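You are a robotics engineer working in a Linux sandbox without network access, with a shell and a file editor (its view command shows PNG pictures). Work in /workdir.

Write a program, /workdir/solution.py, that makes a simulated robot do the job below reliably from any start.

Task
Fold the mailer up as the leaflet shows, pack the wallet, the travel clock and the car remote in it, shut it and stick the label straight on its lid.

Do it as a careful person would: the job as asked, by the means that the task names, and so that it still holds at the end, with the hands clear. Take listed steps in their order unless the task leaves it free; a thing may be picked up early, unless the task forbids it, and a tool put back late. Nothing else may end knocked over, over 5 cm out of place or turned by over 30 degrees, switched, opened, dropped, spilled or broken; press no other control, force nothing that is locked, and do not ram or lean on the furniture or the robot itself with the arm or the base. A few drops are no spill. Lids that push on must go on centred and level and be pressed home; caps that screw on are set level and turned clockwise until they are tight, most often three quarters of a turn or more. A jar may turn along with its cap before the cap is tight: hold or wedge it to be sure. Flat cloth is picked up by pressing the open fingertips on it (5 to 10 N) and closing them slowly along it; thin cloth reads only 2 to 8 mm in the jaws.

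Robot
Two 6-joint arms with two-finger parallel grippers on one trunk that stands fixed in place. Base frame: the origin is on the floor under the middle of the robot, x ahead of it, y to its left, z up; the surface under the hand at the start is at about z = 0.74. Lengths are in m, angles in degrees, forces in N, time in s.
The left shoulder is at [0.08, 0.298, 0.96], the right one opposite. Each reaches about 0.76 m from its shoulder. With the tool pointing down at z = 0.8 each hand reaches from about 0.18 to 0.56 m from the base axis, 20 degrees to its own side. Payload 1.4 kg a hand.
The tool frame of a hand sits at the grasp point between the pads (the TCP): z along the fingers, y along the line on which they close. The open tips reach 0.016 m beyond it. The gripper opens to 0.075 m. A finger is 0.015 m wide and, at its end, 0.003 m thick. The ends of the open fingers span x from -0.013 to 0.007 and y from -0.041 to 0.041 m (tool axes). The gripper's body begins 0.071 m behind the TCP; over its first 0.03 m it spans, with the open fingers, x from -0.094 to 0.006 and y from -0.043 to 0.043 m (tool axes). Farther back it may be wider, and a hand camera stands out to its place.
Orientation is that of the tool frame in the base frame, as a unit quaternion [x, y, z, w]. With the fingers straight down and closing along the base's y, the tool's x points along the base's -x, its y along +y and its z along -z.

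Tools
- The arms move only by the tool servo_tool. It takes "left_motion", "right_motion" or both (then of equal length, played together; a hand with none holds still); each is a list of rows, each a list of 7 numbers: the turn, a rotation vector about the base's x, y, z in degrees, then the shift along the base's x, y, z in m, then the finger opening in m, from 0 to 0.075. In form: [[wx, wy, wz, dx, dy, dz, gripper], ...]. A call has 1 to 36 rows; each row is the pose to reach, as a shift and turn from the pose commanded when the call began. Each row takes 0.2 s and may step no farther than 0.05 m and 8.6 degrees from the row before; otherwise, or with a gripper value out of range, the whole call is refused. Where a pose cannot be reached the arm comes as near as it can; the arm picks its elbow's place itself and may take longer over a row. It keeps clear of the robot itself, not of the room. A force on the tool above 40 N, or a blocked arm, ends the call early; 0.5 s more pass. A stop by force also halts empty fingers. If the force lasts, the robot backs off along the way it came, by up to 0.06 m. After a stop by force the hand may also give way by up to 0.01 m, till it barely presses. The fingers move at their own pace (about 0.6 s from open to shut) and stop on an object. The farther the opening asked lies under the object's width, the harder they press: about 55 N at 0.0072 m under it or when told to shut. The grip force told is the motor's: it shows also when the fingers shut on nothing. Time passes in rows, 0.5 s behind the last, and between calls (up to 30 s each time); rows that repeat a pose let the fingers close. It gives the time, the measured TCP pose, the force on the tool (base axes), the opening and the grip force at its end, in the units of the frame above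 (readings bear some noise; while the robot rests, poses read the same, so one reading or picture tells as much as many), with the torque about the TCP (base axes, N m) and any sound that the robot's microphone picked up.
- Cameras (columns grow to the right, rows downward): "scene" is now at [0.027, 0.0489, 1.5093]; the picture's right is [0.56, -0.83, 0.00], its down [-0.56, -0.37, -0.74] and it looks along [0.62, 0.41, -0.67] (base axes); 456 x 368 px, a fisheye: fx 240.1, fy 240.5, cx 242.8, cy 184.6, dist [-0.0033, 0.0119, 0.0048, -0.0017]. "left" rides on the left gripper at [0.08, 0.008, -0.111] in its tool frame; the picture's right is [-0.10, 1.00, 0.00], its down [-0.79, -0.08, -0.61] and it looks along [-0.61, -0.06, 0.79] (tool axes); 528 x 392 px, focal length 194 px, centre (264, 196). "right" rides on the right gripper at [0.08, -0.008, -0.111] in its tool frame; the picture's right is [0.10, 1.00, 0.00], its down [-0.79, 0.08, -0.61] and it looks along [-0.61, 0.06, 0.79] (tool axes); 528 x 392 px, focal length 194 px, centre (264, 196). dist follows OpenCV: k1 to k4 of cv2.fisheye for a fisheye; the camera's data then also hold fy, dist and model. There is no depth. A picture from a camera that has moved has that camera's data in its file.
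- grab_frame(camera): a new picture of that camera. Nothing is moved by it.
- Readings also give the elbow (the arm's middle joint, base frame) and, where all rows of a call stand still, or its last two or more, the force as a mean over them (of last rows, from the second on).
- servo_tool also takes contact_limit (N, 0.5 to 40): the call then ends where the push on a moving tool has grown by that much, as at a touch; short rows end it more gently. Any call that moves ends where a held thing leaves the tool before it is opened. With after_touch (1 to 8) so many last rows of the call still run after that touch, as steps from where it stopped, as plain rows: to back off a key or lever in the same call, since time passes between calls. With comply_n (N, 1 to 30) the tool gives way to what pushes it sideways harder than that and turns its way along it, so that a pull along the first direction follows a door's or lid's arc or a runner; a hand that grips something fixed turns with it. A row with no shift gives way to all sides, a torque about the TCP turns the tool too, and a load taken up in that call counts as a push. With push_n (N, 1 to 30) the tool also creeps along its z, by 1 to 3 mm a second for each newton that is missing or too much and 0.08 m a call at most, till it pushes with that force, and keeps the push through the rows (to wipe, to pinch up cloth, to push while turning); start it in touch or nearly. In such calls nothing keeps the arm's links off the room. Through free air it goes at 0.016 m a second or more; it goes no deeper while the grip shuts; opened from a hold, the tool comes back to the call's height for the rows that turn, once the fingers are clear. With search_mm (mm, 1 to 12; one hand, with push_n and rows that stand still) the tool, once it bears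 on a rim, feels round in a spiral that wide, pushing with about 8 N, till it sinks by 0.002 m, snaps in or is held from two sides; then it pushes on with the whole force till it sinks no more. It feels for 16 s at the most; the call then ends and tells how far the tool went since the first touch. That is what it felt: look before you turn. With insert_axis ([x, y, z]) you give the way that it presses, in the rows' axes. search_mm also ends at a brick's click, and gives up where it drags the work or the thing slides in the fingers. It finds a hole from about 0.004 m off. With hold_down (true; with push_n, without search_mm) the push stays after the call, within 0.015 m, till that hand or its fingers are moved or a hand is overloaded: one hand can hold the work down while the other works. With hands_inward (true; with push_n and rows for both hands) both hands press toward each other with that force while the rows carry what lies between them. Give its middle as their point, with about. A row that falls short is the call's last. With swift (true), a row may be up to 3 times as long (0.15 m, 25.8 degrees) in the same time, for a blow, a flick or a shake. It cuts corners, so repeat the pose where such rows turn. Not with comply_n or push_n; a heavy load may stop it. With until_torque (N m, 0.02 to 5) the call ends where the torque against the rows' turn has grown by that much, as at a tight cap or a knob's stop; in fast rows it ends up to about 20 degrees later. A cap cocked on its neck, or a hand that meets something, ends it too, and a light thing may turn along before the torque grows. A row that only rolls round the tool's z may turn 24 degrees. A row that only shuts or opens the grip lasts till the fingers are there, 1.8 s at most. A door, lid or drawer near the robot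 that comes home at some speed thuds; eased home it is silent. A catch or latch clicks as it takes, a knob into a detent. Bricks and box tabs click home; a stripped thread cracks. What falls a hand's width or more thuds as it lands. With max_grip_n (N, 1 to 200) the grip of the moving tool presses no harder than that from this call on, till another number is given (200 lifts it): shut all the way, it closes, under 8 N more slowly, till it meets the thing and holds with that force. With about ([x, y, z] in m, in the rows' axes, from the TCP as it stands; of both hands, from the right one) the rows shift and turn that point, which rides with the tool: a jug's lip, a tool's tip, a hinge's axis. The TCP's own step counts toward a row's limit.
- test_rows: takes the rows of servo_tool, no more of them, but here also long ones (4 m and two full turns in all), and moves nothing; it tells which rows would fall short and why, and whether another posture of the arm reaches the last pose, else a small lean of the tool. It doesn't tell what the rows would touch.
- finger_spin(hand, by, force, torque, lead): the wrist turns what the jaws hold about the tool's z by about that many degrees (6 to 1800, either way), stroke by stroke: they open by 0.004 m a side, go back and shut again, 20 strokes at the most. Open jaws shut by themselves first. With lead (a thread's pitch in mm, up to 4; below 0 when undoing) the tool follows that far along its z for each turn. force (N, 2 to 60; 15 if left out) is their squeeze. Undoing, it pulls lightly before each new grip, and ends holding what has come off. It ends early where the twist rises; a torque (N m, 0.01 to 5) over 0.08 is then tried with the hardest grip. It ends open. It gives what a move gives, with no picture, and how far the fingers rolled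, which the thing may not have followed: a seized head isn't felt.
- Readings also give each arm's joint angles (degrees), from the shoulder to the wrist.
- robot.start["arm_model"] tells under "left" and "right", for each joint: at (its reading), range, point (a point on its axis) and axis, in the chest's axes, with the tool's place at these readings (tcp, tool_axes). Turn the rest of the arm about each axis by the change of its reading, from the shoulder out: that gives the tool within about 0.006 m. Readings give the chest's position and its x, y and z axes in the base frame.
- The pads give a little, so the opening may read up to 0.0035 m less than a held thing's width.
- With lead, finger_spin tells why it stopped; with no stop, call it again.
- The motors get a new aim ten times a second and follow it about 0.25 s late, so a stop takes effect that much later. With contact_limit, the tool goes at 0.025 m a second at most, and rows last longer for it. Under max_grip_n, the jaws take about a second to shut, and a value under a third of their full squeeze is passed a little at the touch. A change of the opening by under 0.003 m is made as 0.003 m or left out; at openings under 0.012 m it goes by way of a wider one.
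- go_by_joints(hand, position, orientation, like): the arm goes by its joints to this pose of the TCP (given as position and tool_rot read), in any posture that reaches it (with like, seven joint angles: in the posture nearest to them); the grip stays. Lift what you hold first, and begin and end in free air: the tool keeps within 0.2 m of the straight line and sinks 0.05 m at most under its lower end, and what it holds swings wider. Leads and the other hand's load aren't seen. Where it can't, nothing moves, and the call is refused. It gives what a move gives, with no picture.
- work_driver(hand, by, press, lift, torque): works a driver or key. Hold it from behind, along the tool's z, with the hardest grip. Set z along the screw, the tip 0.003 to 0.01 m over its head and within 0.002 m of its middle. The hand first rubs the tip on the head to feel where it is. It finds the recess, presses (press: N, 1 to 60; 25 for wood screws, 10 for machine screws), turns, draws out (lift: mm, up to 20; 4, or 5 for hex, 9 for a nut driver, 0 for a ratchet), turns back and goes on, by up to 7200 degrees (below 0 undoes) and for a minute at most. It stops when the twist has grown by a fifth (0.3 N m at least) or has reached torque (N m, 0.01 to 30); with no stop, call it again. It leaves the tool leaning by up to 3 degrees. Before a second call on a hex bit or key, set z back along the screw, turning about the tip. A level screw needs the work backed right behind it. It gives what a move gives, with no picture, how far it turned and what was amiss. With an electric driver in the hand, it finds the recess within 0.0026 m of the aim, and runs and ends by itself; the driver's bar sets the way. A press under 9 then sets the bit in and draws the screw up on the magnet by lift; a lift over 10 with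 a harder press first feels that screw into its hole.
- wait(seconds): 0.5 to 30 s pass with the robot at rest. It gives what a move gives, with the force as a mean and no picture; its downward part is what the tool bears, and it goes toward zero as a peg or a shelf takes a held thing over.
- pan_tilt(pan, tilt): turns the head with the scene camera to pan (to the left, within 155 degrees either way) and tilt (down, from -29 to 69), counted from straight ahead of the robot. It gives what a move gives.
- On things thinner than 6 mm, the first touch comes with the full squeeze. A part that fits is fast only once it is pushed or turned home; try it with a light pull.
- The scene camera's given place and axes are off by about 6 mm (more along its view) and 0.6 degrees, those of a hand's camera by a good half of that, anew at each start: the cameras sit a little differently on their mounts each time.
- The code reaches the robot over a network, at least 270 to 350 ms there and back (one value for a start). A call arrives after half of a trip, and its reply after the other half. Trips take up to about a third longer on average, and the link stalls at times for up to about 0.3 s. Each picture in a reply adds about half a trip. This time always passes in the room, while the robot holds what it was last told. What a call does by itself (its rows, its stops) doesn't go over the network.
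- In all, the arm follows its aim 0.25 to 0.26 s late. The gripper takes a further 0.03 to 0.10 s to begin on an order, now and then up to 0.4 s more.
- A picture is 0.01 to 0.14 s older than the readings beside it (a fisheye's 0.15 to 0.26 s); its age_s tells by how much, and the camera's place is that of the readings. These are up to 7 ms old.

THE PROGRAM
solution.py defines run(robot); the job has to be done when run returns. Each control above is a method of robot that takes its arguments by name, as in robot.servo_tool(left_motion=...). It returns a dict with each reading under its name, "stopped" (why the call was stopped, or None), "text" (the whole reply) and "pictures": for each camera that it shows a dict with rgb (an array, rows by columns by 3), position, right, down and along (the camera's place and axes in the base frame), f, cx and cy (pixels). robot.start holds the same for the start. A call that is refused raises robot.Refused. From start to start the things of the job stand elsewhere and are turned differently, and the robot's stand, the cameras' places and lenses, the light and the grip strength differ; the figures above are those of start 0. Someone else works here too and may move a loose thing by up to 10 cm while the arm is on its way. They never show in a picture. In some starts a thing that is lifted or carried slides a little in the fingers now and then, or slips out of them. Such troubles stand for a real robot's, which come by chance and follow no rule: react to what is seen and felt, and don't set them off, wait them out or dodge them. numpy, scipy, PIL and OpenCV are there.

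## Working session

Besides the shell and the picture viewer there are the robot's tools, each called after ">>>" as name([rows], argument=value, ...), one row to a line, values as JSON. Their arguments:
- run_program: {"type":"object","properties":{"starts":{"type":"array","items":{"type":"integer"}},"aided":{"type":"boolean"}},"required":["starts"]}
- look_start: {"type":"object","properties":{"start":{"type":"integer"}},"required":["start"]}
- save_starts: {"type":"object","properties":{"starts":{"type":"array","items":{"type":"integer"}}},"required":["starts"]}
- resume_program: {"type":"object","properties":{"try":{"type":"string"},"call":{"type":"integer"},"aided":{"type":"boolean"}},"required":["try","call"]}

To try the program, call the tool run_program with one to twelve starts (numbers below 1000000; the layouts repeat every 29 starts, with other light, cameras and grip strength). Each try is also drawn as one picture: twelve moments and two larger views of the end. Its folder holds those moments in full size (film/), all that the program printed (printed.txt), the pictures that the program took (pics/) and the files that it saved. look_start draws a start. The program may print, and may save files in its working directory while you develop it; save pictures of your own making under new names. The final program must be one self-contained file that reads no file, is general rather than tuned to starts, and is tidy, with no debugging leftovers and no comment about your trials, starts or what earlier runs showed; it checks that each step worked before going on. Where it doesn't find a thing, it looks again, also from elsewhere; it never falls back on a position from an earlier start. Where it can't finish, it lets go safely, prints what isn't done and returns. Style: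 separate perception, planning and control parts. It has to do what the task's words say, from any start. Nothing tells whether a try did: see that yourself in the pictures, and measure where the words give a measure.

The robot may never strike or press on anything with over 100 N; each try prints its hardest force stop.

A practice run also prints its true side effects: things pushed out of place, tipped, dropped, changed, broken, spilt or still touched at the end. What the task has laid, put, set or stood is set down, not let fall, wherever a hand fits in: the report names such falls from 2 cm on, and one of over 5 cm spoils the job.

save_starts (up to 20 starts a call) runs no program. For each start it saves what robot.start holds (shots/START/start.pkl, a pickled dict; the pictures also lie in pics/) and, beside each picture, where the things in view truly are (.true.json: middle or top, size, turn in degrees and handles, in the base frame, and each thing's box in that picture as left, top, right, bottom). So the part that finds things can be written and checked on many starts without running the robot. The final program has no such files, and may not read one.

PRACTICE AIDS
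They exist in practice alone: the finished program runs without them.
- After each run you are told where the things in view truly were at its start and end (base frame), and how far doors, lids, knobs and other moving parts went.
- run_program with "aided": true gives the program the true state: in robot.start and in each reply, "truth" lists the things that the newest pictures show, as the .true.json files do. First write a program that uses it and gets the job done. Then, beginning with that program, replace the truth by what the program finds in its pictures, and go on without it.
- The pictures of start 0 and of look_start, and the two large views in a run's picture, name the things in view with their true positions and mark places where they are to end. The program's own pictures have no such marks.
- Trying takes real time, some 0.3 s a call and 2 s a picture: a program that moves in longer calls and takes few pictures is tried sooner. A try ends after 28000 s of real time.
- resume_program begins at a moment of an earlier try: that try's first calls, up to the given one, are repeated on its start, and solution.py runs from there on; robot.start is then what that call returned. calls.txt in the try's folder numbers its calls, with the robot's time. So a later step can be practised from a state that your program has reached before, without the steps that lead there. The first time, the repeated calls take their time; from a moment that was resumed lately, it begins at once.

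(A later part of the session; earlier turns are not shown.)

```bash
cd /workdir; sed -n 375,445p src/5_job.py
```

```text
        self.hold_front(-side, NAME[side])
        self.do({side: aims})

    def fold_ears(self, side):
        """Till a side is built, the back wall would give way under its ear, and is held by way of the tuck flap."""
        def back_ear(count):
            if wall_is_free and -side not in self.holds:
                self.hold({-side: hold_tuck(self.folds['back'], self.folds['lid'], 9, 10)})
                self.folds.update({'back': 89, 'lid': 9})
                self.look()
            elif not wall_is_free:
                self.hold_front(-side, NAME[side])
            self.do({side: fold_back_ear(148 + 3 * count)})

        wall_is_free = self.folds[part(-side, 'outer')] < 90
        if wall_is_free:
            self.place_box(NAME[side])
        self.crease(part(side, 'back ear'), 60, back_ear, range(0, 104, 6))
        if wall_is_free:
            self.let_go(-side, hold_tuck(87, 6, 9), {'back': 82, 'lid': 6})
        self.crease(part(side, 'front ear'), 60, lambda count: self.held(side, fold_front_ear(143 + 3 * count)),
                    range(0, 104, 6))

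    def roll_side_in(self, side):
        """Rolls the side wall over the ears and presses it till its tabs click into the base."""
        outer, top, inner = (part(side, name) for name in ('outer', 'top', 'inner'))

        def hoist(_):
            if 2 * self.folds['back'] + self.folds['lid'] > 175:
                self.held(side, push_lid_back(self.folds['back'], self.folds['lid']))
                self.folds['lid'] = -5
            self.held(side, hoist_side(self.folds[inner]))

        def roll(_):
            self.crease(outer, 22, hoist, range(0, 70, 4), 3)
            self.held(side, roll_side() + seat_palm())
            self.folds.update({outer: 55, top: 40, inner: 75})
            hold = hold_front_wall(90)
            if self.folds['back'] < 84:     # the ear of a wall that leans back would prop the roll up
                self.release({-side: hold})
                self.hold({-side: hold_tuck(self.folds['back'], self.folds['lid'])})
                self.go_on({side: seat_palm()})     # the palm lifts once, as it pins that ear
                hold = hold_tuck(86, 3)
            for press, gap in zip(np.linspace(30, 36, 9), itertools.cycle((9.4, 9.1, 9.7))):
                if self.rig.clicks == clicks:
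                    self.go_on({side: press_roll(press, gap)})
            self.go_on({side: leave_roll()})
            self.release({-side: hold})

        def check():
            if self.rig.clicks == clicks:
                self.look({outer: range(0, 94, 4), inner: range(40, 110, 4)})

        clicks = self.rig.clicks
        self.until(lambda: self.rig.clicks > clicks, roll, check, f'the {NAME[side]} side does not latch', 3)
        self.world.loose -= {name for name in PANELS if name.startswith(NAME[side])}
        self.folds.update({name: 90 for name in (outer, top, inner, part(side, 'front ear'), part(side, 'back ear'))},
                          front=88, back=87)
        self.look()

    def build_side(self, side):
        if self.folds[part(side, 'outer')] < 90:
            self.clear_the_way(NAME[side])
            self.look()
            self.fold_ears(side)
            self.roll_side_in(side)

    def pack(self, name):
        def put_in(_):
            self.place_box('pack')
            choice = self.pick_up(name, PACKING[name][2])
```

```bash
cd /workdir; sed -n 120,251p src/4_control.py
```

```text
        name = NAME.get(camera, camera)
        return self.robot.grab_frame(camera=name)['pictures'][name]

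    def turn_head(self, pan, tilt):
        self.read(self.robot.pan_tilt(pan=pan, tilt=tilt))
        self.read(self.robot.wait(seconds=0.5))

    def anchor(self, hand):
        """Makes sure of the commanded pose, from which all rows count. The hand is in free air."""
        R, p = hand.nominal.tool(hand.sent)
        with contextlib.suppress(self.robot.Refused):
            self.read(self.robot.go_by_joints(hand=hand.name, position=((p + TABLE_TOP) / 1000).tolist(),
                                              orientation=Rotation.from_matrix(R).as_quat().tolist()))
            hand.adrift = False

    def play(self, rows, **options):
        """Sends each hand's rows of motor angles and opening. The shorter list waits at its end."""
        count = max(map(len, rows.values()))
        tracks = {side: np.array([[*self.hands[side].sent, own[0][6]], *own] + [own[-1]] * (count - len(own)))
                  for side, own in rows.items()}
        splits = np.ones(count)
        for side, track in tracks.items():
            R, p = self.hands[side].nominal.tool(track[:, :6])
            splits = np.max([splits, np.linalg.norm(np.diff(p, axis=0), axis=1) / 45,
                             np.linalg.norm(turn_between(R[:-1], R[1:]), axis=1) / 8.2], axis=0)
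        times = np.concatenate([n + np.arange(1, k + 1) / k for n, k in enumerate(np.ceil(splits).astype(int))])
        tracks = {side: np.stack([np.interp(times, np.arange(count + 1), column) for column in track.T], 1)
                  for side, track in tracks.items()}
        while count := min(36, *map(len, tracks.values())):
            done = self.send({side: track[:count] for side, track in tracks.items()}, options)
            tracks = {side: track[done:] for side, track in tracks.items()}

    def send(self, tracks, options):
        """One call. Gives the number of rows done: after a slip from the jaws the rest is still to do."""
        motions = {}
        for side, track in tracks.items():
            hand = self.hands[side]
            (R0, p0), (R, p) = hand.nominal.tool(hand.sent), hand.nominal.tool(track[:, :6])
            rows = np.hstack([turn_between(R0, R), (p - p0) / 1000, track[:, 6:].clip(0, 75) / 1000])
            motions[f'{hand.name}_motion'] = rows.tolist()
            hand.sent = track[-1, :6]
        reply = self.robot.servo_tool(**motions, **options)
        self.read(reply)
        stop = reply['stopped'] or next((key for key in reply if 'out of reach' in key), None)
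        if not stop:
            return len(track)
        if 'held thing' not in stop or any(len(self.hands[side].load) for side in tracks):
            for hand in self.hands.values():
                hand.rest(hand.grip if hand.width > hand.grip else hand.width)
                hand.adrift = True
                hand.arm.caution += 4 * stop.startswith(f'{hand.name} hand out of reach')
            raise Trouble(stop)
        done, back = int(re.search(r'row (\d+)', stop)[1]), {}
        for side, hand in self.hands.items():
            goal = tracks[side][done - 1] if side in tracks else [*hand.sent, hand.grip]
            hand.sent, hand.adrift = hand.nominal.solve(*hand.pose), True
            hand.sent += Arm.SAG / Arm.GIVE * (goal[:6] - hand.sent)    # the links have sprung back since the stop
            count = 6 + int(np.abs(goal[:6] - hand.sent).max())
            back[side] = list(np.linspace([*hand.sent, goal[6]], goal, count)[1:])
        self.play(back)
        return done

    def move(self, plans, **options):
        """Takes hands straight through their waypoints; in step if they have equally many."""
        plans = {side: aims for side, aims in plans.items() if aims}
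        groups = [list(plans)] if len(set(map(len, plans.values()))) == 1 else [[side] for side in plans]
        rows = {side: [] for side in plans}
        try:
            for group in groups:
                for aims in zip(*(plans[side] for side in group)):
                    count = max(self.hands[side].rows_for(aim) for side, aim in zip(group, aims))
                    for side, aim in zip(group, aims):
                        rows[side] += self.hands[side].straight_to(aim, count, max(a.dwell for a in aims))
        except Trouble:
            for hand in self.hands.values():
                hand.settle(hand.arm.from_motors(hand.motors))
            raise
        if rows:
            self.play(rows, **options)

    def follow(self, side, aims):
        """Takes a hand through waypoints, and sees to it that it gets to those with a stay."""
        start = 0
        for count, aim in enumerate(aims, 1):
            if aim.stay:
                self.move({side: aims[start:count]})
                self.trim(side, unit(aim.force)[None], limit=1 + 2 * np.linalg.norm(aim.force))
                self.read(self.robot.wait(seconds=aim.stay))
                start = count
        self.move({side: aims[start:]})

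    def travel(self, side, aim, but=(), pace=35):
        """Takes a hand through free air to a waypoint."""
        hand, obstacles = self.hands[side], self.world.obstacles(but)
        route = arm_route(hand, hand.solve(*aim.tool), max(aim.grip, hand.width), obstacles, self.hands[-side])
        rows = hand.by_joints(route, aim.grip, pace)
        self.play({side: rows + rows[-1:] * aim.dwell})
        if hand.adrift:
            self.anchor(hand)

    def trim(self, side, directions, limit=12):
        """Corrects the force of the last waypoint till the tool's point is there, as seen along some directions."""
        hand = self.hands[side]
        for _ in range(3):
            miss = directions @ hand.miss()
            if np.linalg.norm(miss) < 2:
                break
            levers = hand.arm.torques(hand.arm.links(hand.q), hand.aim.point, directions)
            give = 1000 * (levers * np.radians(Arm.GIVE)) @ levers.T
            force = hand.aim.force + np.linalg.solve(give, miss) @ directions
            self.move({side: [hand.aim.but(force=force * min(1, limit / np.linalg.norm(force)), dwell=2)]})

    def set_down(self, side):
        """Lowers what a hand carries till it touches something."""
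        hand = self.hands[side]
        R, p = hand.tool()
        hand.settle(hand.arm.solve(R, p))
        with contextlib.suppress(Trouble):
            self.move({side: [Aim((*p[:2], 20), R, hand.grip, depth=16, pace=5)]}, contact_limit=5)

    def withdraw(self, side):
        """Eases off, lets go and draws the fingers back, wherever they are."""
        hand = self.hands[side]
        if len(hand.load) and hand.width > 20:
            self.set_down(side)
        R, p = hand.tool()
        here = Aim(p, R, hand.grip, depth=16, dwell=1)
        opened = here.but(grip=min(75, hand.width + 14), dwell=3)
        ways = [opened.shifted(way, dwell=0) for way in (-70 * R[:, 2], (0, 0, 70), -30 * R[:, 2])]
        hand.load = NOTHING
        hand.settle(hand.arm.solve(R, p))
        self.move({side: [here, opened] + [way for way in ways if hand.arm.slack(hand.arm.solve(*way.tool)) > 1][:1]})
```

```bash
cd /workdir; sed -i '/the palm lifts once, as it pins that ear/d' src/5_job.py; cat src/[0-9]*.py > solution.py; python -m py_compile solution.py && echo ok; awk 'length>120' solution.py | wc -l; grep -n -i -E "truth|pickle|open\(|DEV|debug|start [0-9]|run [0-9]" solution.py | head; python -m pyflakes solution.py 2>&1 | head; wc -l solution.py; cp -r src src_138; cp solution.py final_v138.py
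```

```text
ok
0
python3.13: No module named pyflakes
2493 solution.py
```

>>> run_program(starts=[148,149,150,151,152,153,154,155,156,157,158,159])

```text
start 148: the program ran to its end; ended at 1487 s after 519 calls; force stops 0; side effects: none; picture: runs/138_start148/film.png
truly, at the start (base frame, m): mailer middle [0.445, -0.031, 0.741], turned -96.0 degrees; wallet middle [0.261, 0.142, 0.748], turned 173.0 degrees; mailer inside top [0.449, -0.032, 0.743], turned -96.0 degrees; travel clock middle [0.271, 0.347, 0.748], turned 132.0 degrees; car remote middle [0.36, -0.309, 0.748], turned -38.0 degrees; label middle [0.325, -0.467, 0.815], turned -105.0 degrees; mailer right front ear middle [0.351, -0.138, 0.741], turned to -0.0 degrees (shut 90.0, open 0.0); mailer right inner wall middle [0.423, -0.241, 0.741], turned to -0.0 degrees (shut 90.0, open 0.0); mailer right wall top middle [0.427, -0.203, 0.741], turned to -0.0 degrees (shut 90.0, open 0.0); mailer front wall middle [0.362, -0.022, 0.741], turned to 0.0 degrees (shut 90.0, open 0.0); mailer left front ear middle [0.375, 0.093, 0.741], turned to -0.0 degrees (shut 90.0, open 0.0); mailer right outer wall middle [0.431, -0.164, 0.741], turned to -0.0 degrees (shut 90.0, open 0.0); mailer left outer wall middle [0.459, 0.102, 0.741], turned to -0.0 degrees (shut 90.0, open 0.0); mailer right back ear middle [0.516, -0.156, 0.741], turned to 0.0 degrees (shut 90.0, open 0.0); mailer left wall top middle [0.464, 0.141, 0.741], turned to -0.0 degrees (shut 90.0, open 0.0); label feeder middle [0.371, -0.479, 0.777], turned -105.0 degrees
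truly, at the end (base frame, m): label middle [0.409, 0.017, 0.812], turned -86.0 degrees; label feeder middle [0.371, -0.479, 0.777], turned -105.0 degrees
truly, parts that move: mailer right front ear turns from 90 (shut) to 0 (open) degrees: -0 at the start, -14 to 156.7 on the way, 89.4 at the end; mailer right inner wall turns from 90 (shut) to 0 (open) degrees: -0 at the start, -0 to 128.6 on the way, 89.5 at the end; mailer right wall top turns from 90 (shut) to 0 (open) degrees: -0 at the start, -0.5 to 90.3 on the way, 89.9 at the end; mailer front wall turns from 90 (shut) to 0 (open) degrees: 0 at the start, 0 to 143.2 on the way, 89.3 at the end; mailer left front ear turns from 90 (shut) to 0 (open) degrees: -0 at the start, -14 to 139.3 on the way, 89.4 at the end; mailer right outer wall turns from 90 (shut) to 0 (open) degrees: -0 at the start, -0.9 to 90.3 on the way, 89.6 at the end; mailer left outer wall turns from 90 (shut) to 0 (open) degrees: -0 at the start, -1 to 90.4 on the way, 89.6 at the end; mailer right back ear turns from 90 (shut) to 0 (open) degrees: 0 at the start, -5.5 to 159.2 on the way, 89.4 at the end
The mailer is packed and shut. Its label lies within 1 degrees of straight.

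start 149: the program ran to its end; ended at 1432 s after 485 calls; force stops 0; side effects: none; picture: runs/138_start149/film.png
truly, at the start (base frame, m): mailer middle [0.425, 0.053, 0.741], turned -88.0 degrees; wallet middle [0.523, 0.448, 0.748], turned -65.0 degrees; mailer inside top [0.429, 0.053, 0.743], turned -88.0 degrees; travel clock middle [0.354, 0.417, 0.748], turned 59.0 degrees; car remote middle [0.625, -0.164, 0.748], turned -148.0 degrees; label middle [0.574, -0.28, 0.815], turned -111.0 degrees; mailer left inner wall middle [0.42, 0.264, 0.741], turned to -0.0 degrees (shut 90.0, open 0.0); mailer left wall top middle [0.421, 0.226, 0.741], turned to -0.0 degrees (shut 90.0, open 0.0); mailer left front ear middle [0.339, 0.167, 0.741], turned to -0.0 degrees (shut 90.0, open 0.0); mailer left outer wall middle [0.422, 0.187, 0.741], turned to -0.0 degrees (shut 90.0, open 0.0); mailer left back ear middle [0.505, 0.172, 0.741], turned to 0.0 degrees (shut 90.0, open 0.0); mailer front wall middle [0.341, 0.051, 0.741], turned to 0.0 degrees (shut 90.0, open 0.0); mailer back wall middle [0.51, 0.055, 0.741], turned to -0.0 degrees (shut 90.0, open 0.0); mailer left lid wing middle [0.589, 0.17, 0.741], turned to 0.0 degrees (shut 90.0, open 0.0); mailer right inner wall middle [0.431, -0.157, 0.741], turned to -0.0 degrees (shut 90.0, open 0.0); label feeder middle [0.619, -0.297, 0.777], turned -111.0 degrees
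truly, at the end (base frame, m): label middle [0.408, -0.005, 0.812], turned -89.0 degrees
truly, parts that move: mailer left inner wall turns from 90 (shut) to 0 (open) degrees: -0 at the start, -0 to 130.7 on the way, 89.5 at the end; mailer left wall top turns from 90 (shut) to 0 (open) degrees: -0 at the start, -0 to 90.3 on the way, 89.9 at the end; mailer left front ear turns from 90 (shut) to 0 (open) degrees: -0 at the start, -13.1 to 141.2 on the way, 89.4 at the end; mailer left outer wall turns from 90 (shut) to 0 (open) degrees: -0 at the start, -0.5 to 90.3 on the way, 89.6 at the end; mailer left back ear turns from 90 (shut) to 0 (open) degrees: 0 at the start, -1.3 to 147 on the way, 89.4 at the end; mailer front wall turns from 90 (shut) to 0 (open) degrees: 0 at the start, 0 to 142.8 on the way, 89.3 at the end; mailer back wall turns from 90 (shut) to 0 (open) degrees: -0 at the start, -0 to 91.1 on the way, 91.1 at the end; mailer left lid wing turns from 90 (shut) to 0 (open) degrees: 0 at the start, -0.7 to 153.6 on the way, 89.2 at the end
The mailer is packed and shut. Its label lies within 1 degrees of straight.

start 150: the program ran to its end; ended at 1549 s after 536 calls; force stops 0; side effects: none; picture: runs/138_start150/film.png
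truly, at the start (base frame, m): mailer middle [0.322, 0.004, 0.741], turned -100.0 degrees; wallet middle [0.362, 0.359, 0.748], turned 103.0 degrees; mailer inside top [0.326, 0.003, 0.743], turned -100.0 degrees; travel clock middle [0.497, 0.348, 0.748], turned -82.0 degrees; car remote middle [0.568, -0.24, 0.748], turned 64.0 degrees; label middle [0.393, -0.44, 0.815], turned -80.0 degrees; label feeder middle [0.44, -0.432, 0.777], turned -80.0 degrees; mailer left front ear middle [0.261, 0.134, 0.741], turned to -0.0 degrees (shut 90.0, open 0.0); mailer left outer wall middle [0.346, 0.136, 0.741], turned to -0.0 degrees (shut 90.0, open 0.0); mailer left wall top middle [0.353, 0.174, 0.741], turned to -0.0 degrees (shut 90.0, open 0.0); mailer left inner wall middle [0.36, 0.212, 0.741], turned to -0.0 degrees (shut 90.0, open 0.0); mailer left back ear middle [0.425, 0.104, 0.741], turned to 0.0 degrees (shut 90.0, open 0.0); mailer front wall middle [0.239, 0.019, 0.741], turned to -0.0 degrees (shut 90.0, open 0.0); mailer back wall middle [0.406, -0.011, 0.741], turned to -0.0 degrees (shut 90.0, open 0.0); mailer left lid wing middle [0.506, 0.085, 0.741], turned to 0.0 degrees (shut 90.0, open 0.0); mailer right inner wall middle [0.284, -0.203, 0.741], turned to -0.0 degrees (shut 90.0, open 0.0)
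truly, at the end (base frame, m): label middle [0.421, -0.045, 0.812], turned -87.0 degrees; label feeder middle [0.44, -0.432, 0.777], turned -80.0 degrees
truly, parts that move: mailer left front ear turns from 90 (shut) to 0 (open) degrees: -0 at the start, -14.9 to 139.3 on the way, 89.4 at the end; mailer left outer wall turns from 90 (shut) to 0 (open) degrees: -0 at the start, -1.1 to 90.4 on the way, 89.6 at the end; mailer left wall top turns from 90 (shut) to 0 (open) degrees: -0 at the start, -0 to 89.2 on the way, 88.9 at the end; mailer left inner wall turns from 90 (shut) to 0 (open) degrees: -0 at the start, -0 to 128.1 on the way, 90.5 at the end; mailer left back ear turns from 90 (shut) to 0 (open) degrees: 0 at the start, -1.3 to 154.4 on the way, 89.4 at the end; mailer front wall turns from 90 (shut) to 0 (open) degrees: -0 at the start, -0 to 143.6 on the way, 89.3 at the end; mailer back wall turns from 90 (shut) to 0 (open) degrees: -0 at the start, -0 to 91.1 on the way, 91.1 at the end; mailer left lid wing turns from 90 (shut) to 0 (open) degrees: 0 at the start, -1 to 155.9 on the way, 89.2 at the end
Interrupted: stopped in row 4 (left hand): the held thing left the tool; the commanded pose is now the measured one.
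The mailer is packed and shut. Its label lies within 1 degrees of straight.

start 151: the program ran to its end; ended at 1565 s after 537 calls; force stops 0; side effects: none; picture: runs/138_start151/film.png
truly, at the start (base frame, m): mailer middle [0.422, 0.165, 0.741], turned 79.0 degrees; wallet middle [0.366, 0.442, 0.748], turned -65.0 degrees; mailer inside top [0.418, 0.166, 0.743], turned 79.0 degrees; travel clock middle [0.527, 0.546, 0.748], turned 0.0 degrees; car remote middle [0.346, -0.231, 0.748], turned -124.0 degrees; label middle [0.58, -0.202, 0.815], turned -108.0 degrees; mailer left inner wall middle [0.38, -0.042, 0.741], turned to -0.0 degrees (shut 90.0, open 0.0); mailer left back ear middle [0.318, 0.067, 0.741], turned to 0.0 degrees (shut 90.0, open 0.0); mailer left wall top middle [0.388, -0.005, 0.741], turned to -0.0 degrees (shut 90.0, open 0.0); mailer left lid wing middle [0.237, 0.087, 0.741], turned to 0.0 degrees (shut 90.0, open 0.0); mailer left outer wall middle [0.395, 0.034, 0.741], turned to -0.0 degrees (shut 90.0, open 0.0); mailer right lid wing middle [0.281, 0.308, 0.741], turned to 0.0 degrees (shut 90.0, open 0.0); mailer right back ear middle [0.364, 0.296, 0.741], turned to 0.0 degrees (shut 90.0, open 0.0); mailer left front ear middle [0.48, 0.034, 0.741], turned to -0.0 degrees (shut 90.0, open 0.0); mailer lid middle [0.258, 0.198, 0.741], turned to -0.0 degrees (shut 90.0, open 0.0); mailer back wall middle [0.339, 0.182, 0.741], turned to -0.0 degrees (shut 90.0, open 0.0)
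truly, at the end (base frame, m): label middle [0.42, 0.012, 0.812], turned -87.0 degrees
truly, parts that move: mailer left inner wall turns from 90 (shut) to 0 (open) degrees: -0 at the start, -0 to 128.2 on the way, 89.7 at the end; mailer left back ear turns from 90 (shut) to 0 (open) degrees: 0 at the start, -1.3 to 150.7 on the way, 89.4 at the end; mailer left wall top turns from 90 (shut) to 0 (open) degrees: -0 at the start, -0 to 90 on the way, 89.7 at the end; mailer left lid wing turns from 90 (shut) to 0 (open) degrees: 0 at the start, -1.3 to 158.3 on the way, 89.2 at the end; mailer left outer wall turns from 90 (shut) to 0 (open) degrees: -0 at the start, -0.4 to 90.4 on the way, 89.6 at the end; mailer right lid wing turns from 90 (shut) to 0 (open) degrees: 0 at the start, 0 to 156 on the way, 89.2 at the end; mailer right back ear turns from 90 (shut) to 0 (open) degrees: 0 at the start, -5.7 to 157.4 on the way, 89.4 at the end; mailer left front ear turns from 90 (shut) to 0 (open) degrees: -0 at the start, -12.7 to 139 on the way, 89.4 at the end
The mailer is packed and shut. Its label lies within 1 degrees of straight.

start 152: the program ran to its end; ended at 1598 s after 550 calls; force stops 0; side effects: none; picture: runs/138_start152/film.png
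truly, at the start (base frame, m): mailer middle [0.26, 0.121, 0.741], turned -111.0 degrees; wallet middle [0.243, 0.495, 0.748], turned 13.0 degrees; mailer inside top [0.264, 0.119, 0.743], turned -111.0 degrees; travel clock middle [0.438, 0.455, 0.748], turned -3.0 degrees; car remote middle [0.379, -0.253, 0.748], turned 9.0 degrees; label middle [0.514, -0.169, 0.815], turned -53.0 degrees; mailer left inner wall middle [0.336, 0.317, 0.741], turned to -0.0 degrees (shut 90.0, open 0.0); mailer left wall top middle [0.323, 0.282, 0.741], turned to -0.0 degrees (shut 90.0, open 0.0); mailer left outer wall middle [0.309, 0.246, 0.741], turned to -0.0 degrees (shut 90.0, open 0.0); mailer left front ear middle [0.225, 0.259, 0.741], turned to -0.0 degrees (shut 90.0, open 0.0); mailer left back ear middle [0.38, 0.199, 0.741], turned to 0.0 degrees (shut 90.0, open 0.0); mailer left lid wing middle [0.456, 0.166, 0.741], turned to 0.0 degrees (shut 90.0, open 0.0); mailer front wall middle [0.181, 0.151, 0.741], turned to -0.0 degrees (shut 90.0, open 0.0); mailer back wall middle [0.339, 0.09, 0.741], turned to -0.0 degrees (shut 90.0, open 0.0); mailer lid middle [0.416, 0.06, 0.741], turned to -0.0 degrees (shut 90.0, open 0.0); label feeder middle [0.553, -0.14, 0.777], turned -53.0 degrees
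truly, at the end (base frame, m): label middle [0.426, -0.002, 0.812], turned -87.0 degrees
truly, parts that move: mailer left inner wall turns from 90 (shut) to 0 (open) degrees: -0 at the start, -0 to 133.1 on the way, 89.5 at the end; mailer left wall top turns from 90 (shut) to 0 (open) degrees: -0 at the start, -0 to 90.2 on the way, 89.9 at the end; mailer left outer wall turns from 90 (shut) to 0 (open) degrees: -0 at the start, -0.3 to 90.4 on the way, 89.6 at the end; mailer left front ear turns from 90 (shut) to 0 (open) degrees: -0 at the start, -16.5 to 137.1 on the way, 89.4 at the end; mailer left back ear turns from 90 (shut) to 0 (open) degrees: 0 at the start, -1.3 to 154.8 on the way, 89.4 at the end; mailer left lid wing turns from 90 (shut) to 0 (open) degrees: 0 at the start, -0.7 to 155.5 on the way, 89.2 at the end; mailer front wall turns from 90 (shut) to 0 (open) degrees: -0 at the start, -0 to 144 on the way, 89.3 at the end; mailer back wall turns from 90 (shut) to 0 (open) degrees: -0 at the start, -0 to 91.1 on the way, 91.1 at the end
The mailer is packed and shut. Its label lies within 1 degrees of straight.

start 153: the program ran to its end; ended at 1580 s after 539 calls; force stops 0; side effects: none; picture: runs/138_start153/film.png
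truly, at the start (base frame, m): mailer middle [0.549, 0.127, 0.741], turned 106.0 degrees; wallet middle [0.487, 0.422, 0.748], turned 128.0 degrees; mailer inside top [0.545, 0.126, 0.743], turned 106.0 degrees; travel clock middle [0.615, 0.419, 0.748], turned -116.0 degrees; car remote middle [0.494, -0.431, 0.748], turned -71.0 degrees; label middle [0.647, -0.343, 0.815], turned -76.0 degrees; mailer right inner wall middle [0.489, 0.329, 0.741], turned to -0.0 degrees (shut 90.0, open 0.0); mailer right lid wing middle [0.357, 0.188, 0.741], turned to 0.0 degrees (shut 90.0, open 0.0); mailer right back ear middle [0.436, 0.215, 0.741], turned to 0.0 degrees (shut 90.0, open 0.0)
truly, at the end (base frame, m): label middle [0.424, 0.004, 0.812], turned -86.0 degrees
truly, parts that move: mailer right inner wall turns from 90 (shut) to 0 (open) degrees: -0 at the start, -0 to 125.9 on the way, 89.8 at the end; mailer right lid wing turns from 90 (shut) to 0 (open) degrees: 0 at the start, 0 to 155.6 on the way, 89.2 at the end; mailer right back ear turns from 90 (shut) to 0 (open) degrees: 0 at the start, -5.3 to 156.1 on the way, 89.4 at the end; mailer left lid wing turns from 90 (shut) to 0 (open) degrees: 0 at the start, -0.9 to 155.7 on the way, 89.2 at the end; mailer left back ear turns from 90 (shut) to 0 (open) degrees: 0 at the start, -1.3 to 152.1 on the way, 89.4 at the end; mailer left inner wall turns from 90 (shut) to 0 (open) degrees: -0 at the start, -0 to 133 on the way, 89.6 at the end; mailer left wall top turns from 90 (shut) to 0 (open) degrees: -0 at the start, -0 to 90.1 on the way, 89.8 at the end; mailer left outer wall turns from 90 (shut) to 0 (open) degrees: -0 at the start, -0.8 to 90.4 on the way, 89.6 at the end
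Interrupted: stopped in row 6 (right hand): the held thing left the tool; the commanded pose is now the measured one.
The mailer is packed and shut. Its label lies within 1 degrees of straight.

start 154: the program ran to its end; ended at 1550 s after 520 calls; force stops 0; side effects: none; picture: runs/138_start154/film.png
truly, at the start (base frame, m): mailer middle [0.452, 0.131, 0.741], turned -113.0 degrees; wallet middle [0.485, 0.51, 0.748], turned -95.0 degrees; mailer inside top [0.456, 0.13, 0.743], turned -113.0 degrees; travel clock middle [0.603, 0.475, 0.748], turned -84.0 degrees; car remote middle [0.482, -0.154, 0.748], turned 127.0 degrees; label middle [0.698, -0.304, 0.815], turned -85.0 degrees; mailer right inner wall middle [0.37, -0.063, 0.741], turned to -0.0 degrees (shut 90.0, open 0.0); mailer right front ear middle [0.33, 0.056, 0.741], turned to -0.0 degrees (shut 90.0, open 0.0); mailer right wall top middle [0.385, -0.028, 0.741], turned to -0.0 degrees (shut 90.0, open 0.0); mailer right outer wall middle [0.4, 0.008, 0.741], turned to -0.0 degrees (shut 90.0, open 0.0); mailer right back ear middle [0.483, -0.008, 0.741], turned to 0.0 degrees (shut 90.0, open 0.0); mailer front wall middle [0.375, 0.164, 0.741], turned to 0.0 degrees (shut 90.0, open 0.0); mailer right lid wing middle [0.561, -0.037, 0.741], turned to 0.0 degrees (shut 90.0, open 0.0); mailer back wall middle [0.53, 0.099, 0.741], turned to -0.0 degrees (shut 90.0, open 0.0); mailer left front ear middle [0.421, 0.271, 0.741], turned to -0.0 degrees (shut 90.0, open 0.0); mailer lid middle [0.606, 0.066, 0.741], turned to -0.0 degrees (shut 90.0, open 0.0)
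truly, at the end (base frame, m): label middle [0.411, -0.032, 0.812], turned -87.0 degrees
truly, parts that move: mailer right inner wall turns from 90 (shut) to 0 (open) degrees: -0 at the start, -0 to 128.5 on the way, 89.4 at the end; mailer right front ear turns from 90 (shut) to 0 (open) degrees: -0 at the start, -13.2 to 157.1 on the way, 89.4 at the end; mailer right wall top turns from 90 (shut) to 0 (open) degrees: -0 at the start, -0.7 to 90.4 on the way, 90 at the end; mailer right outer wall turns from 90 (shut) to 0 (open) degrees: -0 at the start, -5.3 to 90.3 on the way, 89.6 at the end; mailer right back ear turns from 90 (shut) to 0 (open) degrees: 0 at the start, -5.9 to 156 on the way, 89.4 at the end; mailer front wall turns from 90 (shut) to 0 (open) degrees: 0 at the start, 0 to 142.8 on the way, 89.3 at the end; mailer right lid wing turns from 90 (shut) to 0 (open) degrees: 0 at the start, 0 to 156.4 on the way, 89.2 at the end; mailer back wall turns from 90 (shut) to 0 (open) degrees: -0 at the start, -0 to 91.1 on the way, 91.1 at the end
The mailer is packed and shut. Its label lies within 1 degrees of straight.

start 155: the program ran to its end; ended at 1563 s after 535 calls; force stops 0; side effects: none; picture: runs/138_start155/film.png
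truly, at the start (base frame, m): mailer middle [0.252, 0.032, 0.741], turned -95.0 degrees; wallet middle [0.545, 0.191, 0.748], turned -36.0 degrees; mailer inside top [0.256, 0.031, 0.743], turned -95.0 degrees; travel clock middle [0.417, 0.305, 0.748], turned 70.0 degrees; car remote middle [0.628, -0.186, 0.748], turned 124.0 degrees; label middle [0.423, -0.48, 0.815], turned -55.0 degrees; label feeder middle [0.462, -0.453, 0.777], turned -55.0 degrees; mailer left outer wall middle [0.263, 0.165, 0.741], turned to -0.0 degrees (shut 90.0, open 0.0); mailer left front ear middle [0.179, 0.154, 0.741], turned to -0.0 degrees (shut 90.0, open 0.0); mailer left back ear middle [0.344, 0.141, 0.741], turned to 0.0 degrees (shut 90.0, open 0.0); mailer left wall top middle [0.266, 0.204, 0.741], turned to -0.0 degrees (shut 90.0, open 0.0); mailer front wall middle [0.168, 0.038, 0.741], turned to -0.0 degrees (shut 90.0, open 0.0); mailer back wall middle [0.336, 0.025, 0.741], turned to -0.0 degrees (shut 90.0, open 0.0); mailer left inner wall middle [0.269, 0.242, 0.741], turned to -0.0 degrees (shut 90.0, open 0.0); mailer left lid wing middle [0.427, 0.131, 0.741], turned to 0.0 degrees (shut 90.0, open 0.0); mailer lid middle [0.419, 0.018, 0.741], turned to -0.0 degrees (shut 90.0, open 0.0)
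truly, at the end (base frame, m): label middle [0.422, -0.063, 0.812], turned -86.0 degrees; label feeder middle [0.462, -0.453, 0.777], turned -55.0 degrees
truly, parts that move: mailer left outer wall turns from 90 (shut) to 0 (open) degrees: -0 at the start, -1 to 90.4 on the way, 89.6 at the end; mailer left front ear turns from 90 (shut) to 0 (open) degrees: -0 at the start, -13.3 to 144.6 on the way, 89.4 at the end; mailer left back ear turns from 90 (shut) to 0 (open) degrees: 0 at the start, -1.3 to 155.8 on the way, 89.4 at the end; mailer left wall top turns from 90 (shut) to 0 (open) degrees: -0 at the start, -0 to 89.5 on the way, 89.2 at the end; mailer front wall turns from 90 (shut) to 0 (open) degrees: -0 at the start, -0 to 142.8 on the way, 89.3 at the end; mailer back wall turns from 90 (shut) to 0 (open) degrees: -0 at the start, -0 to 91.1 on the way, 91.1 at the end; mailer left inner wall turns from 90 (shut) to 0 (open) degrees: -0 at the start, -0 to 127.8 on the way, 90.2 at the end; mailer left lid wing turns from 90 (shut) to 0 (open) degrees: 0 at the start, -1.2 to 156.2 on the way, 89.2 at the end
The mailer is packed and shut. Its label lies within 1 degrees of straight.

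start 156: the program ran to its end; ended at 1483 s after 512 calls; force stops 0; side effects: none; picture: runs/138_start156/film.png
truly, at the start (base frame, m): mailer middle [0.388, 0.004, 0.741], turned -81.0 degrees; wallet middle [0.401, 0.49, 0.748], turned 153.0 degrees; mailer inside top [0.392, 0.005, 0.743], turned -81.0 degrees; travel clock middle [0.325, 0.33, 0.748], turned 50.0 degrees; car remote middle [0.535, -0.195, 0.748], turned 34.0 degrees; label middle [0.376, -0.354, 0.815], turned -106.0 degrees; mailer left inner wall middle [0.355, 0.213, 0.741], turned to -0.0 degrees (shut 90.0, open 0.0); mailer right front ear middle [0.324, -0.124, 0.741], turned to -0.0 degrees (shut 90.0, open 0.0); mailer left wall top middle [0.361, 0.175, 0.741], turned to -0.0 degrees (shut 90.0, open 0.0); mailer left outer wall middle [0.367, 0.137, 0.741], turned to -0.0 degrees (shut 90.0, open 0.0); mailer right outer wall middle [0.409, -0.128, 0.741], turned to -0.0 degrees (shut 90.0, open 0.0); mailer left front ear middle [0.288, 0.106, 0.741], turned to -0.0 degrees (shut 90.0, open 0.0); mailer right wall top middle [0.415, -0.166, 0.741], turned to -0.0 degrees (shut 90.0, open 0.0); mailer front wall middle [0.305, -0.009, 0.741], turned to 0.0 degrees (shut 90.0, open 0.0); mailer right inner wall middle [0.421, -0.204, 0.741], turned to -0.0 degrees (shut 90.0, open 0.0); mailer left back ear middle [0.452, 0.132, 0.741], turned to 0.0 degrees (shut 90.0, open 0.0)
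truly, at the end (base frame, m): label middle [0.427, -0.043, 0.812], turned -89.0 degrees; label feeder middle [0.422, -0.367, 0.777], turned -106.0 degrees
truly, parts that move: mailer left inner wall turns from 90 (shut) to 0 (open) degrees: -0 at the start, -0 to 135 on the way, 89.9 at the end; mailer right front ear turns from 90 (shut) to 0 (open) degrees: -0 at the start, -12.8 to 153 on the way, 89.4 at the end; mailer left wall top turns from 90 (shut) to 0 (open) degrees: -0 at the start, -0 to 89.9 on the way, 89.5 at the end; mailer left outer wall turns from 90 (shut) to 0 (open) degrees: -0 at the start, -0.4 to 90.4 on the way, 89.6 at the end; mailer right outer wall turns from 90 (shut) to 0 (open) degrees: -0 at the start, -0.3 to 90.3 on the way, 89.6 at the end; mailer left front ear turns from 90 (shut) to 0 (open) degrees: -0 at the start, -12.8 to 137.4 on the way, 89.4 at the end; mailer right wall top turns from 90 (shut) to 0 (open) degrees: -0 at the start, -0.4 to 90.3 on the way, 89.8 at the end; mailer front wall turns from 90 (shut) to 0 (open) degrees: 0 at the start, 0 to 142.6 on the way, 89.3 at the end
The mailer is packed and shut. Its label lies within 1 degrees of straight.

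start 157: the program ran to its end; ended at 1517 s after 514 calls; force stops 0; side effects: none; picture: runs/138_start157/film.png
truly, at the start (base frame, m): mailer middle [0.394, 0.194, 0.741], turned -98.0 degrees; wallet middle [0.461, 0.493, 0.748], turned -46.0 degrees; mailer inside top [0.398, 0.193, 0.743], turned -98.0 degrees; travel clock middle [0.608, 0.614, 0.748], turned 142.0 degrees; car remote middle [0.65, -0.072, 0.748], turned -148.0 degrees; label middle [0.522, -0.246, 0.815], turned -95.0 degrees; label feeder middle [0.57, -0.251, 0.777], turned -95.0 degrees; mailer left front ear middle [0.328, 0.321, 0.741], turned to -0.0 degrees (shut 90.0, open 0.0); mailer left inner wall middle [0.423, 0.402, 0.741], turned to -0.0 degrees (shut 90.0, open 0.0); mailer left outer wall middle [0.412, 0.326, 0.741], turned to -0.0 degrees (shut 90.0, open 0.0); mailer right inner wall middle [0.364, -0.015, 0.741], turned to -0.0 degrees (shut 90.0, open 0.0); mailer front wall middle [0.31, 0.205, 0.741], turned to 0.0 degrees (shut 90.0, open 0.0)
truly, at the end (base frame, m): label middle [0.421, -0.008, 0.812], turned -86.0 degrees
truly, parts that move: mailer left front ear turns from 90 (shut) to 0 (open) degrees: -0 at the start, -10.2 to 136 on the way, 89.4 at the end; mailer left inner wall turns from 90 (shut) to 0 (open) degrees: -0 at the start, -0 to 128.2 on the way, 89.6 at the end; mailer left outer wall turns from 90 (shut) to 0 (open) degrees: -0 at the start, -1.2 to 90.4 on the way, 89.6 at the end; mailer right inner wall turns from 90 (shut) to 0 (open) degrees: -0 at the start, -0 to 128.4 on the way, 89.5 at the end; mailer front wall turns from 90 (shut) to 0 (open) degrees: 0 at the start, 0 to 141.4 on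 the way, 89.3 at the end; mailer right front ear turns from 90 (shut) to 0 (open) degrees: -0 at the start, -10.2 to 154.2 on the way, 89.4 at the end; mailer back wall turns from 90 (shut) to 0 (open) degrees: -0 at the start, -0 to 91.1 on the way, 91.1 at the end; mailer right outer wall turns from 90 (shut) to 0 (open) degrees: -0 at the start, -0.7 to 90.3 on the way, 89.6 at the end
The mailer is packed and shut. Its label lies within 1 degrees of straight.

start 158: the program ran to its end; ended at 1494 s after 505 calls; force stops 0; side effects: none; picture: runs/138_start158/film.png
truly, at the start (base frame, m): mailer middle [0.458, 0.052, 0.741], turned -88.0 degrees; wallet middle [0.491, 0.461, 0.748], turned -73.0 degrees; mailer inside top [0.462, 0.052, 0.743], turned -88.0 degrees; travel clock middle [0.695, 0.4, 0.748], turned -104.0 degrees; car remote middle [0.733, -0.082, 0.748], turned 8.0 degrees; label middle [0.496, -0.341, 0.815], turned -71.0 degrees; mailer left front ear middle [0.37, 0.165, 0.741], turned to -0.0 degrees (shut 90.0, open 0.0); mailer left outer wall middle [0.452, 0.186, 0.741], turned to -0.0 degrees (shut 90.0, open 0.0); mailer left wall top middle [0.45, 0.225, 0.741], turned to -0.0 degrees (shut 90.0, open 0.0); mailer left inner wall middle [0.449, 0.262, 0.741], turned to -0.0 degrees (shut 90.0, open 0.0); mailer front wall middle [0.374, 0.048, 0.741], turned to 0.0 degrees (shut 90.0, open 0.0); mailer left back ear middle [0.536, 0.172, 0.741], turned to 0.0 degrees (shut 90.0, open 0.0); mailer back wall middle [0.542, 0.056, 0.741], turned to -0.0 degrees (shut 90.0, open 0.0); label feeder middle [0.541, -0.326, 0.777], turned -71.0 degrees; mailer right front ear middle [0.38, -0.068, 0.741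], turned to -0.0 degrees (shut 90.0, open 0.0); mailer left lid wing middle [0.619, 0.172, 0.741], turned to 0.0 degrees (shut 90.0, open 0.0)
truly, at the end (base frame, m): label middle [0.419, -0.005, 0.812], turned -85.0 degrees
truly, parts that move: mailer left front ear turns from 90 (shut) to 0 (open) degrees: -0 at the start, -11.5 to 160.2 on the way, 89.4 at the end; mailer left outer wall turns from 90 (shut) to 0 (open) degrees: -0 at the start, -3.7 to 90.4 on the way, 89.6 at the end; mailer left wall top turns from 90 (shut) to 0 (open) degrees: -0 at the start, -0 to 89.5 on the way, 89.1 at the end; mailer left inner wall turns from 90 (shut) to 0 (open) degrees: -0 at the start, -0 to 130.9 on the way, 90.3 at the end; mailer front wall turns from 90 (shut) to 0 (open) degrees: 0 at the start, 0 to 142 on the way, 89.3 at the end; mailer left back ear turns from 90 (shut) to 0 (open) degrees: 0 at the start, -1.3 to 150.9 on the way, 89.4 at the end; mailer back wall turns from 90 (shut) to 0 (open) degrees: -0 at the start, -0 to 91.1 on the way, 91.1 at the end; mailer right front ear turns from 90 (shut) to 0 (open) degrees: -0 at the start, -11.5 to 155.1 on the way, 89.4 at the end
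The mailer is packed and shut. Its label lies within 1 degrees of straight.

start 159: the program ran to its end; ended at 1478 s after 501 calls; force stops 0; side effects: none; picture: runs/138_start159/film.png
truly, at the start (base frame, m): mailer middle [0.244, -0.047, 0.741], turned -95.0 degrees; wallet middle [0.433, 0.174, 0.748], turned 71.0 degrees; mailer inside top [0.248, -0.047, 0.743], turned -95.0 degrees; travel clock middle [0.518, 0.319, 0.748], turned -165.0 degrees; car remote middle [0.4, -0.296, 0.748], turned 11.0 degrees; label middle [0.518, -0.36, 0.815], turned -98.0 degrees; mailer right back ear middle [0.316, -0.171, 0.741], turned to 0.0 degrees (shut 90.0, open 0.0); mailer right lid wing middle [0.399, -0.175, 0.741], turned to 0.0 degrees (shut 90.0, open 0.0); mailer right wall top middle [0.228, -0.219, 0.741], turned to -0.0 degrees (shut 90.0, open 0.0); mailer right inner wall middle [0.224, -0.257, 0.741], turned to -0.0 degrees (shut 90.0, open 0.0); mailer right outer wall middle [0.232, -0.18, 0.741], turned to -0.0 degrees (shut 90.0, open 0.0); mailer back wall middle [0.329, -0.055, 0.741], turned to -0.0 degrees (shut 90.0, open 0.0); mailer lid middle [0.411, -0.063, 0.741], turned to -0.0 degrees (shut 90.0, open 0.0); mailer tuck flap middle [0.49, -0.07, 0.741], turned to -0.0 degrees (shut 90.0, open 0.0); mailer front wall middle [0.16, -0.039, 0.741], turned to -0.0 degrees (shut 90.0, open 0.0); label feeder middle [0.566, -0.367, 0.777], turned -98.0 degrees
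truly, at the end (base frame, m): label middle [0.421, -0.006, 0.812], turned -87.0 degrees
truly, parts that move: mailer right back ear turns from 90 (shut) to 0 (open) degrees: 0 at the start, -5.4 to 155.8 on the way, 89.4 at the end; mailer right lid wing turns from 90 (shut) to 0 (open) degrees: 0 at the start, 0 to 156.6 on the way, 89.2 at the end; mailer right wall top turns from 90 (shut) to 0 (open) degrees: -0 at the start, -0.8 to 90.1 on the way, 89.7 at the end; mailer right inner wall turns from 90 (shut) to 0 (open) degrees: -0 at the start, -0 to 129 on the way, 89.7 at the end; mailer right outer wall turns from 90 (shut) to 0 (open) degrees: -0 at the start, -0 to 90.4 on the way, 89.6 at the end; mailer back wall turns from 90 (shut) to 0 (open) degrees: -0 at the start, -0 to 91 on the way, 91 at the end; mailer lid turns from 90 (shut) to 0 (open) degrees: -0 at the start, -1.6 to 91.5 on the way, 91.3 at the end; mailer tuck flap turns from 90 (shut) to 0 (open) degrees: -0 at the start, -1.3 to 142.7 on the way, 88.3 at the end
The mailer is packed and shut. Its label lies within 1 degrees of straight.
```

```bash
cd /workdir; python dev/packed.py 138; python dev/ends.py 138; cat dev/packed.py dev/ends.py
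```

```text
import sys,glob,numpy as np,cv2
run=sys.argv[1]; ims=[]
for d in sorted(glob.glob(f'/workdir/runs/{run}_start*'),key=lambda d:int(d.split('start')[1])):
    fs=sorted(glob.glob(d+'/pics/*_scene.png'))
    row=[cv2.resize(cv2.imread(fs[k])[110:220,190:300],None,fx=2,fy=2,interpolation=cv2.INTER_CUBIC) for k in (-11,-6)]
    row.append(cv2.resize(cv2.imread(sorted(glob.glob(d+'/film/11_*'))[0])[60:290,110:570],(440,220),interpolation=cv2.INTER_AREA))
    t=np.hstack(row); cv2.putText(t,d.split('_')[-1],(3,14),0,0.5,(0,255,255),1); ims.append(t)
while len(ims)%2: ims.append(ims[0]*0)
cv2.imwrite('/workdir/v/packed.png',np.vstack([np.hstack(ims[i:i+2]) for i in range(0,len(ims),2)]))
import sys,glob,json,numpy as np,cv2
run=sys.argv[1]; ims=[]
for d in sorted(glob.glob(f'/workdir/runs/{run}_start*'),key=lambda d:int(d.split('start')[1])):
    row=[]
    f=sorted(glob.glob(d+'/film/11_*'))[0]; im=cv2.imread(f); row.append(cv2.resize(im[150:260,250:400],None,fx=2,fy=2,interpolation=cv2.INTER_CUBIC))
    f=sorted(glob.glob(d+'/pics/*_right.png'))[-1]; im=cv2.imread(f); row.append(cv2.resize(im,(296,220),interpolation=cv2.INTER_AREA))
    t=np.hstack(row); cv2.putText(t,d.split('_')[-1],(3,14),0,0.5,(0,255,255),1); ims.append(t)
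while len(ims)%2: ims.append(ims[0]*0)
cv2.imwrite('/workdir/v/ends.png',np.vstack([np.hstack(ims[i:i+2]) for i in range(0,len(ims),2)]))
```

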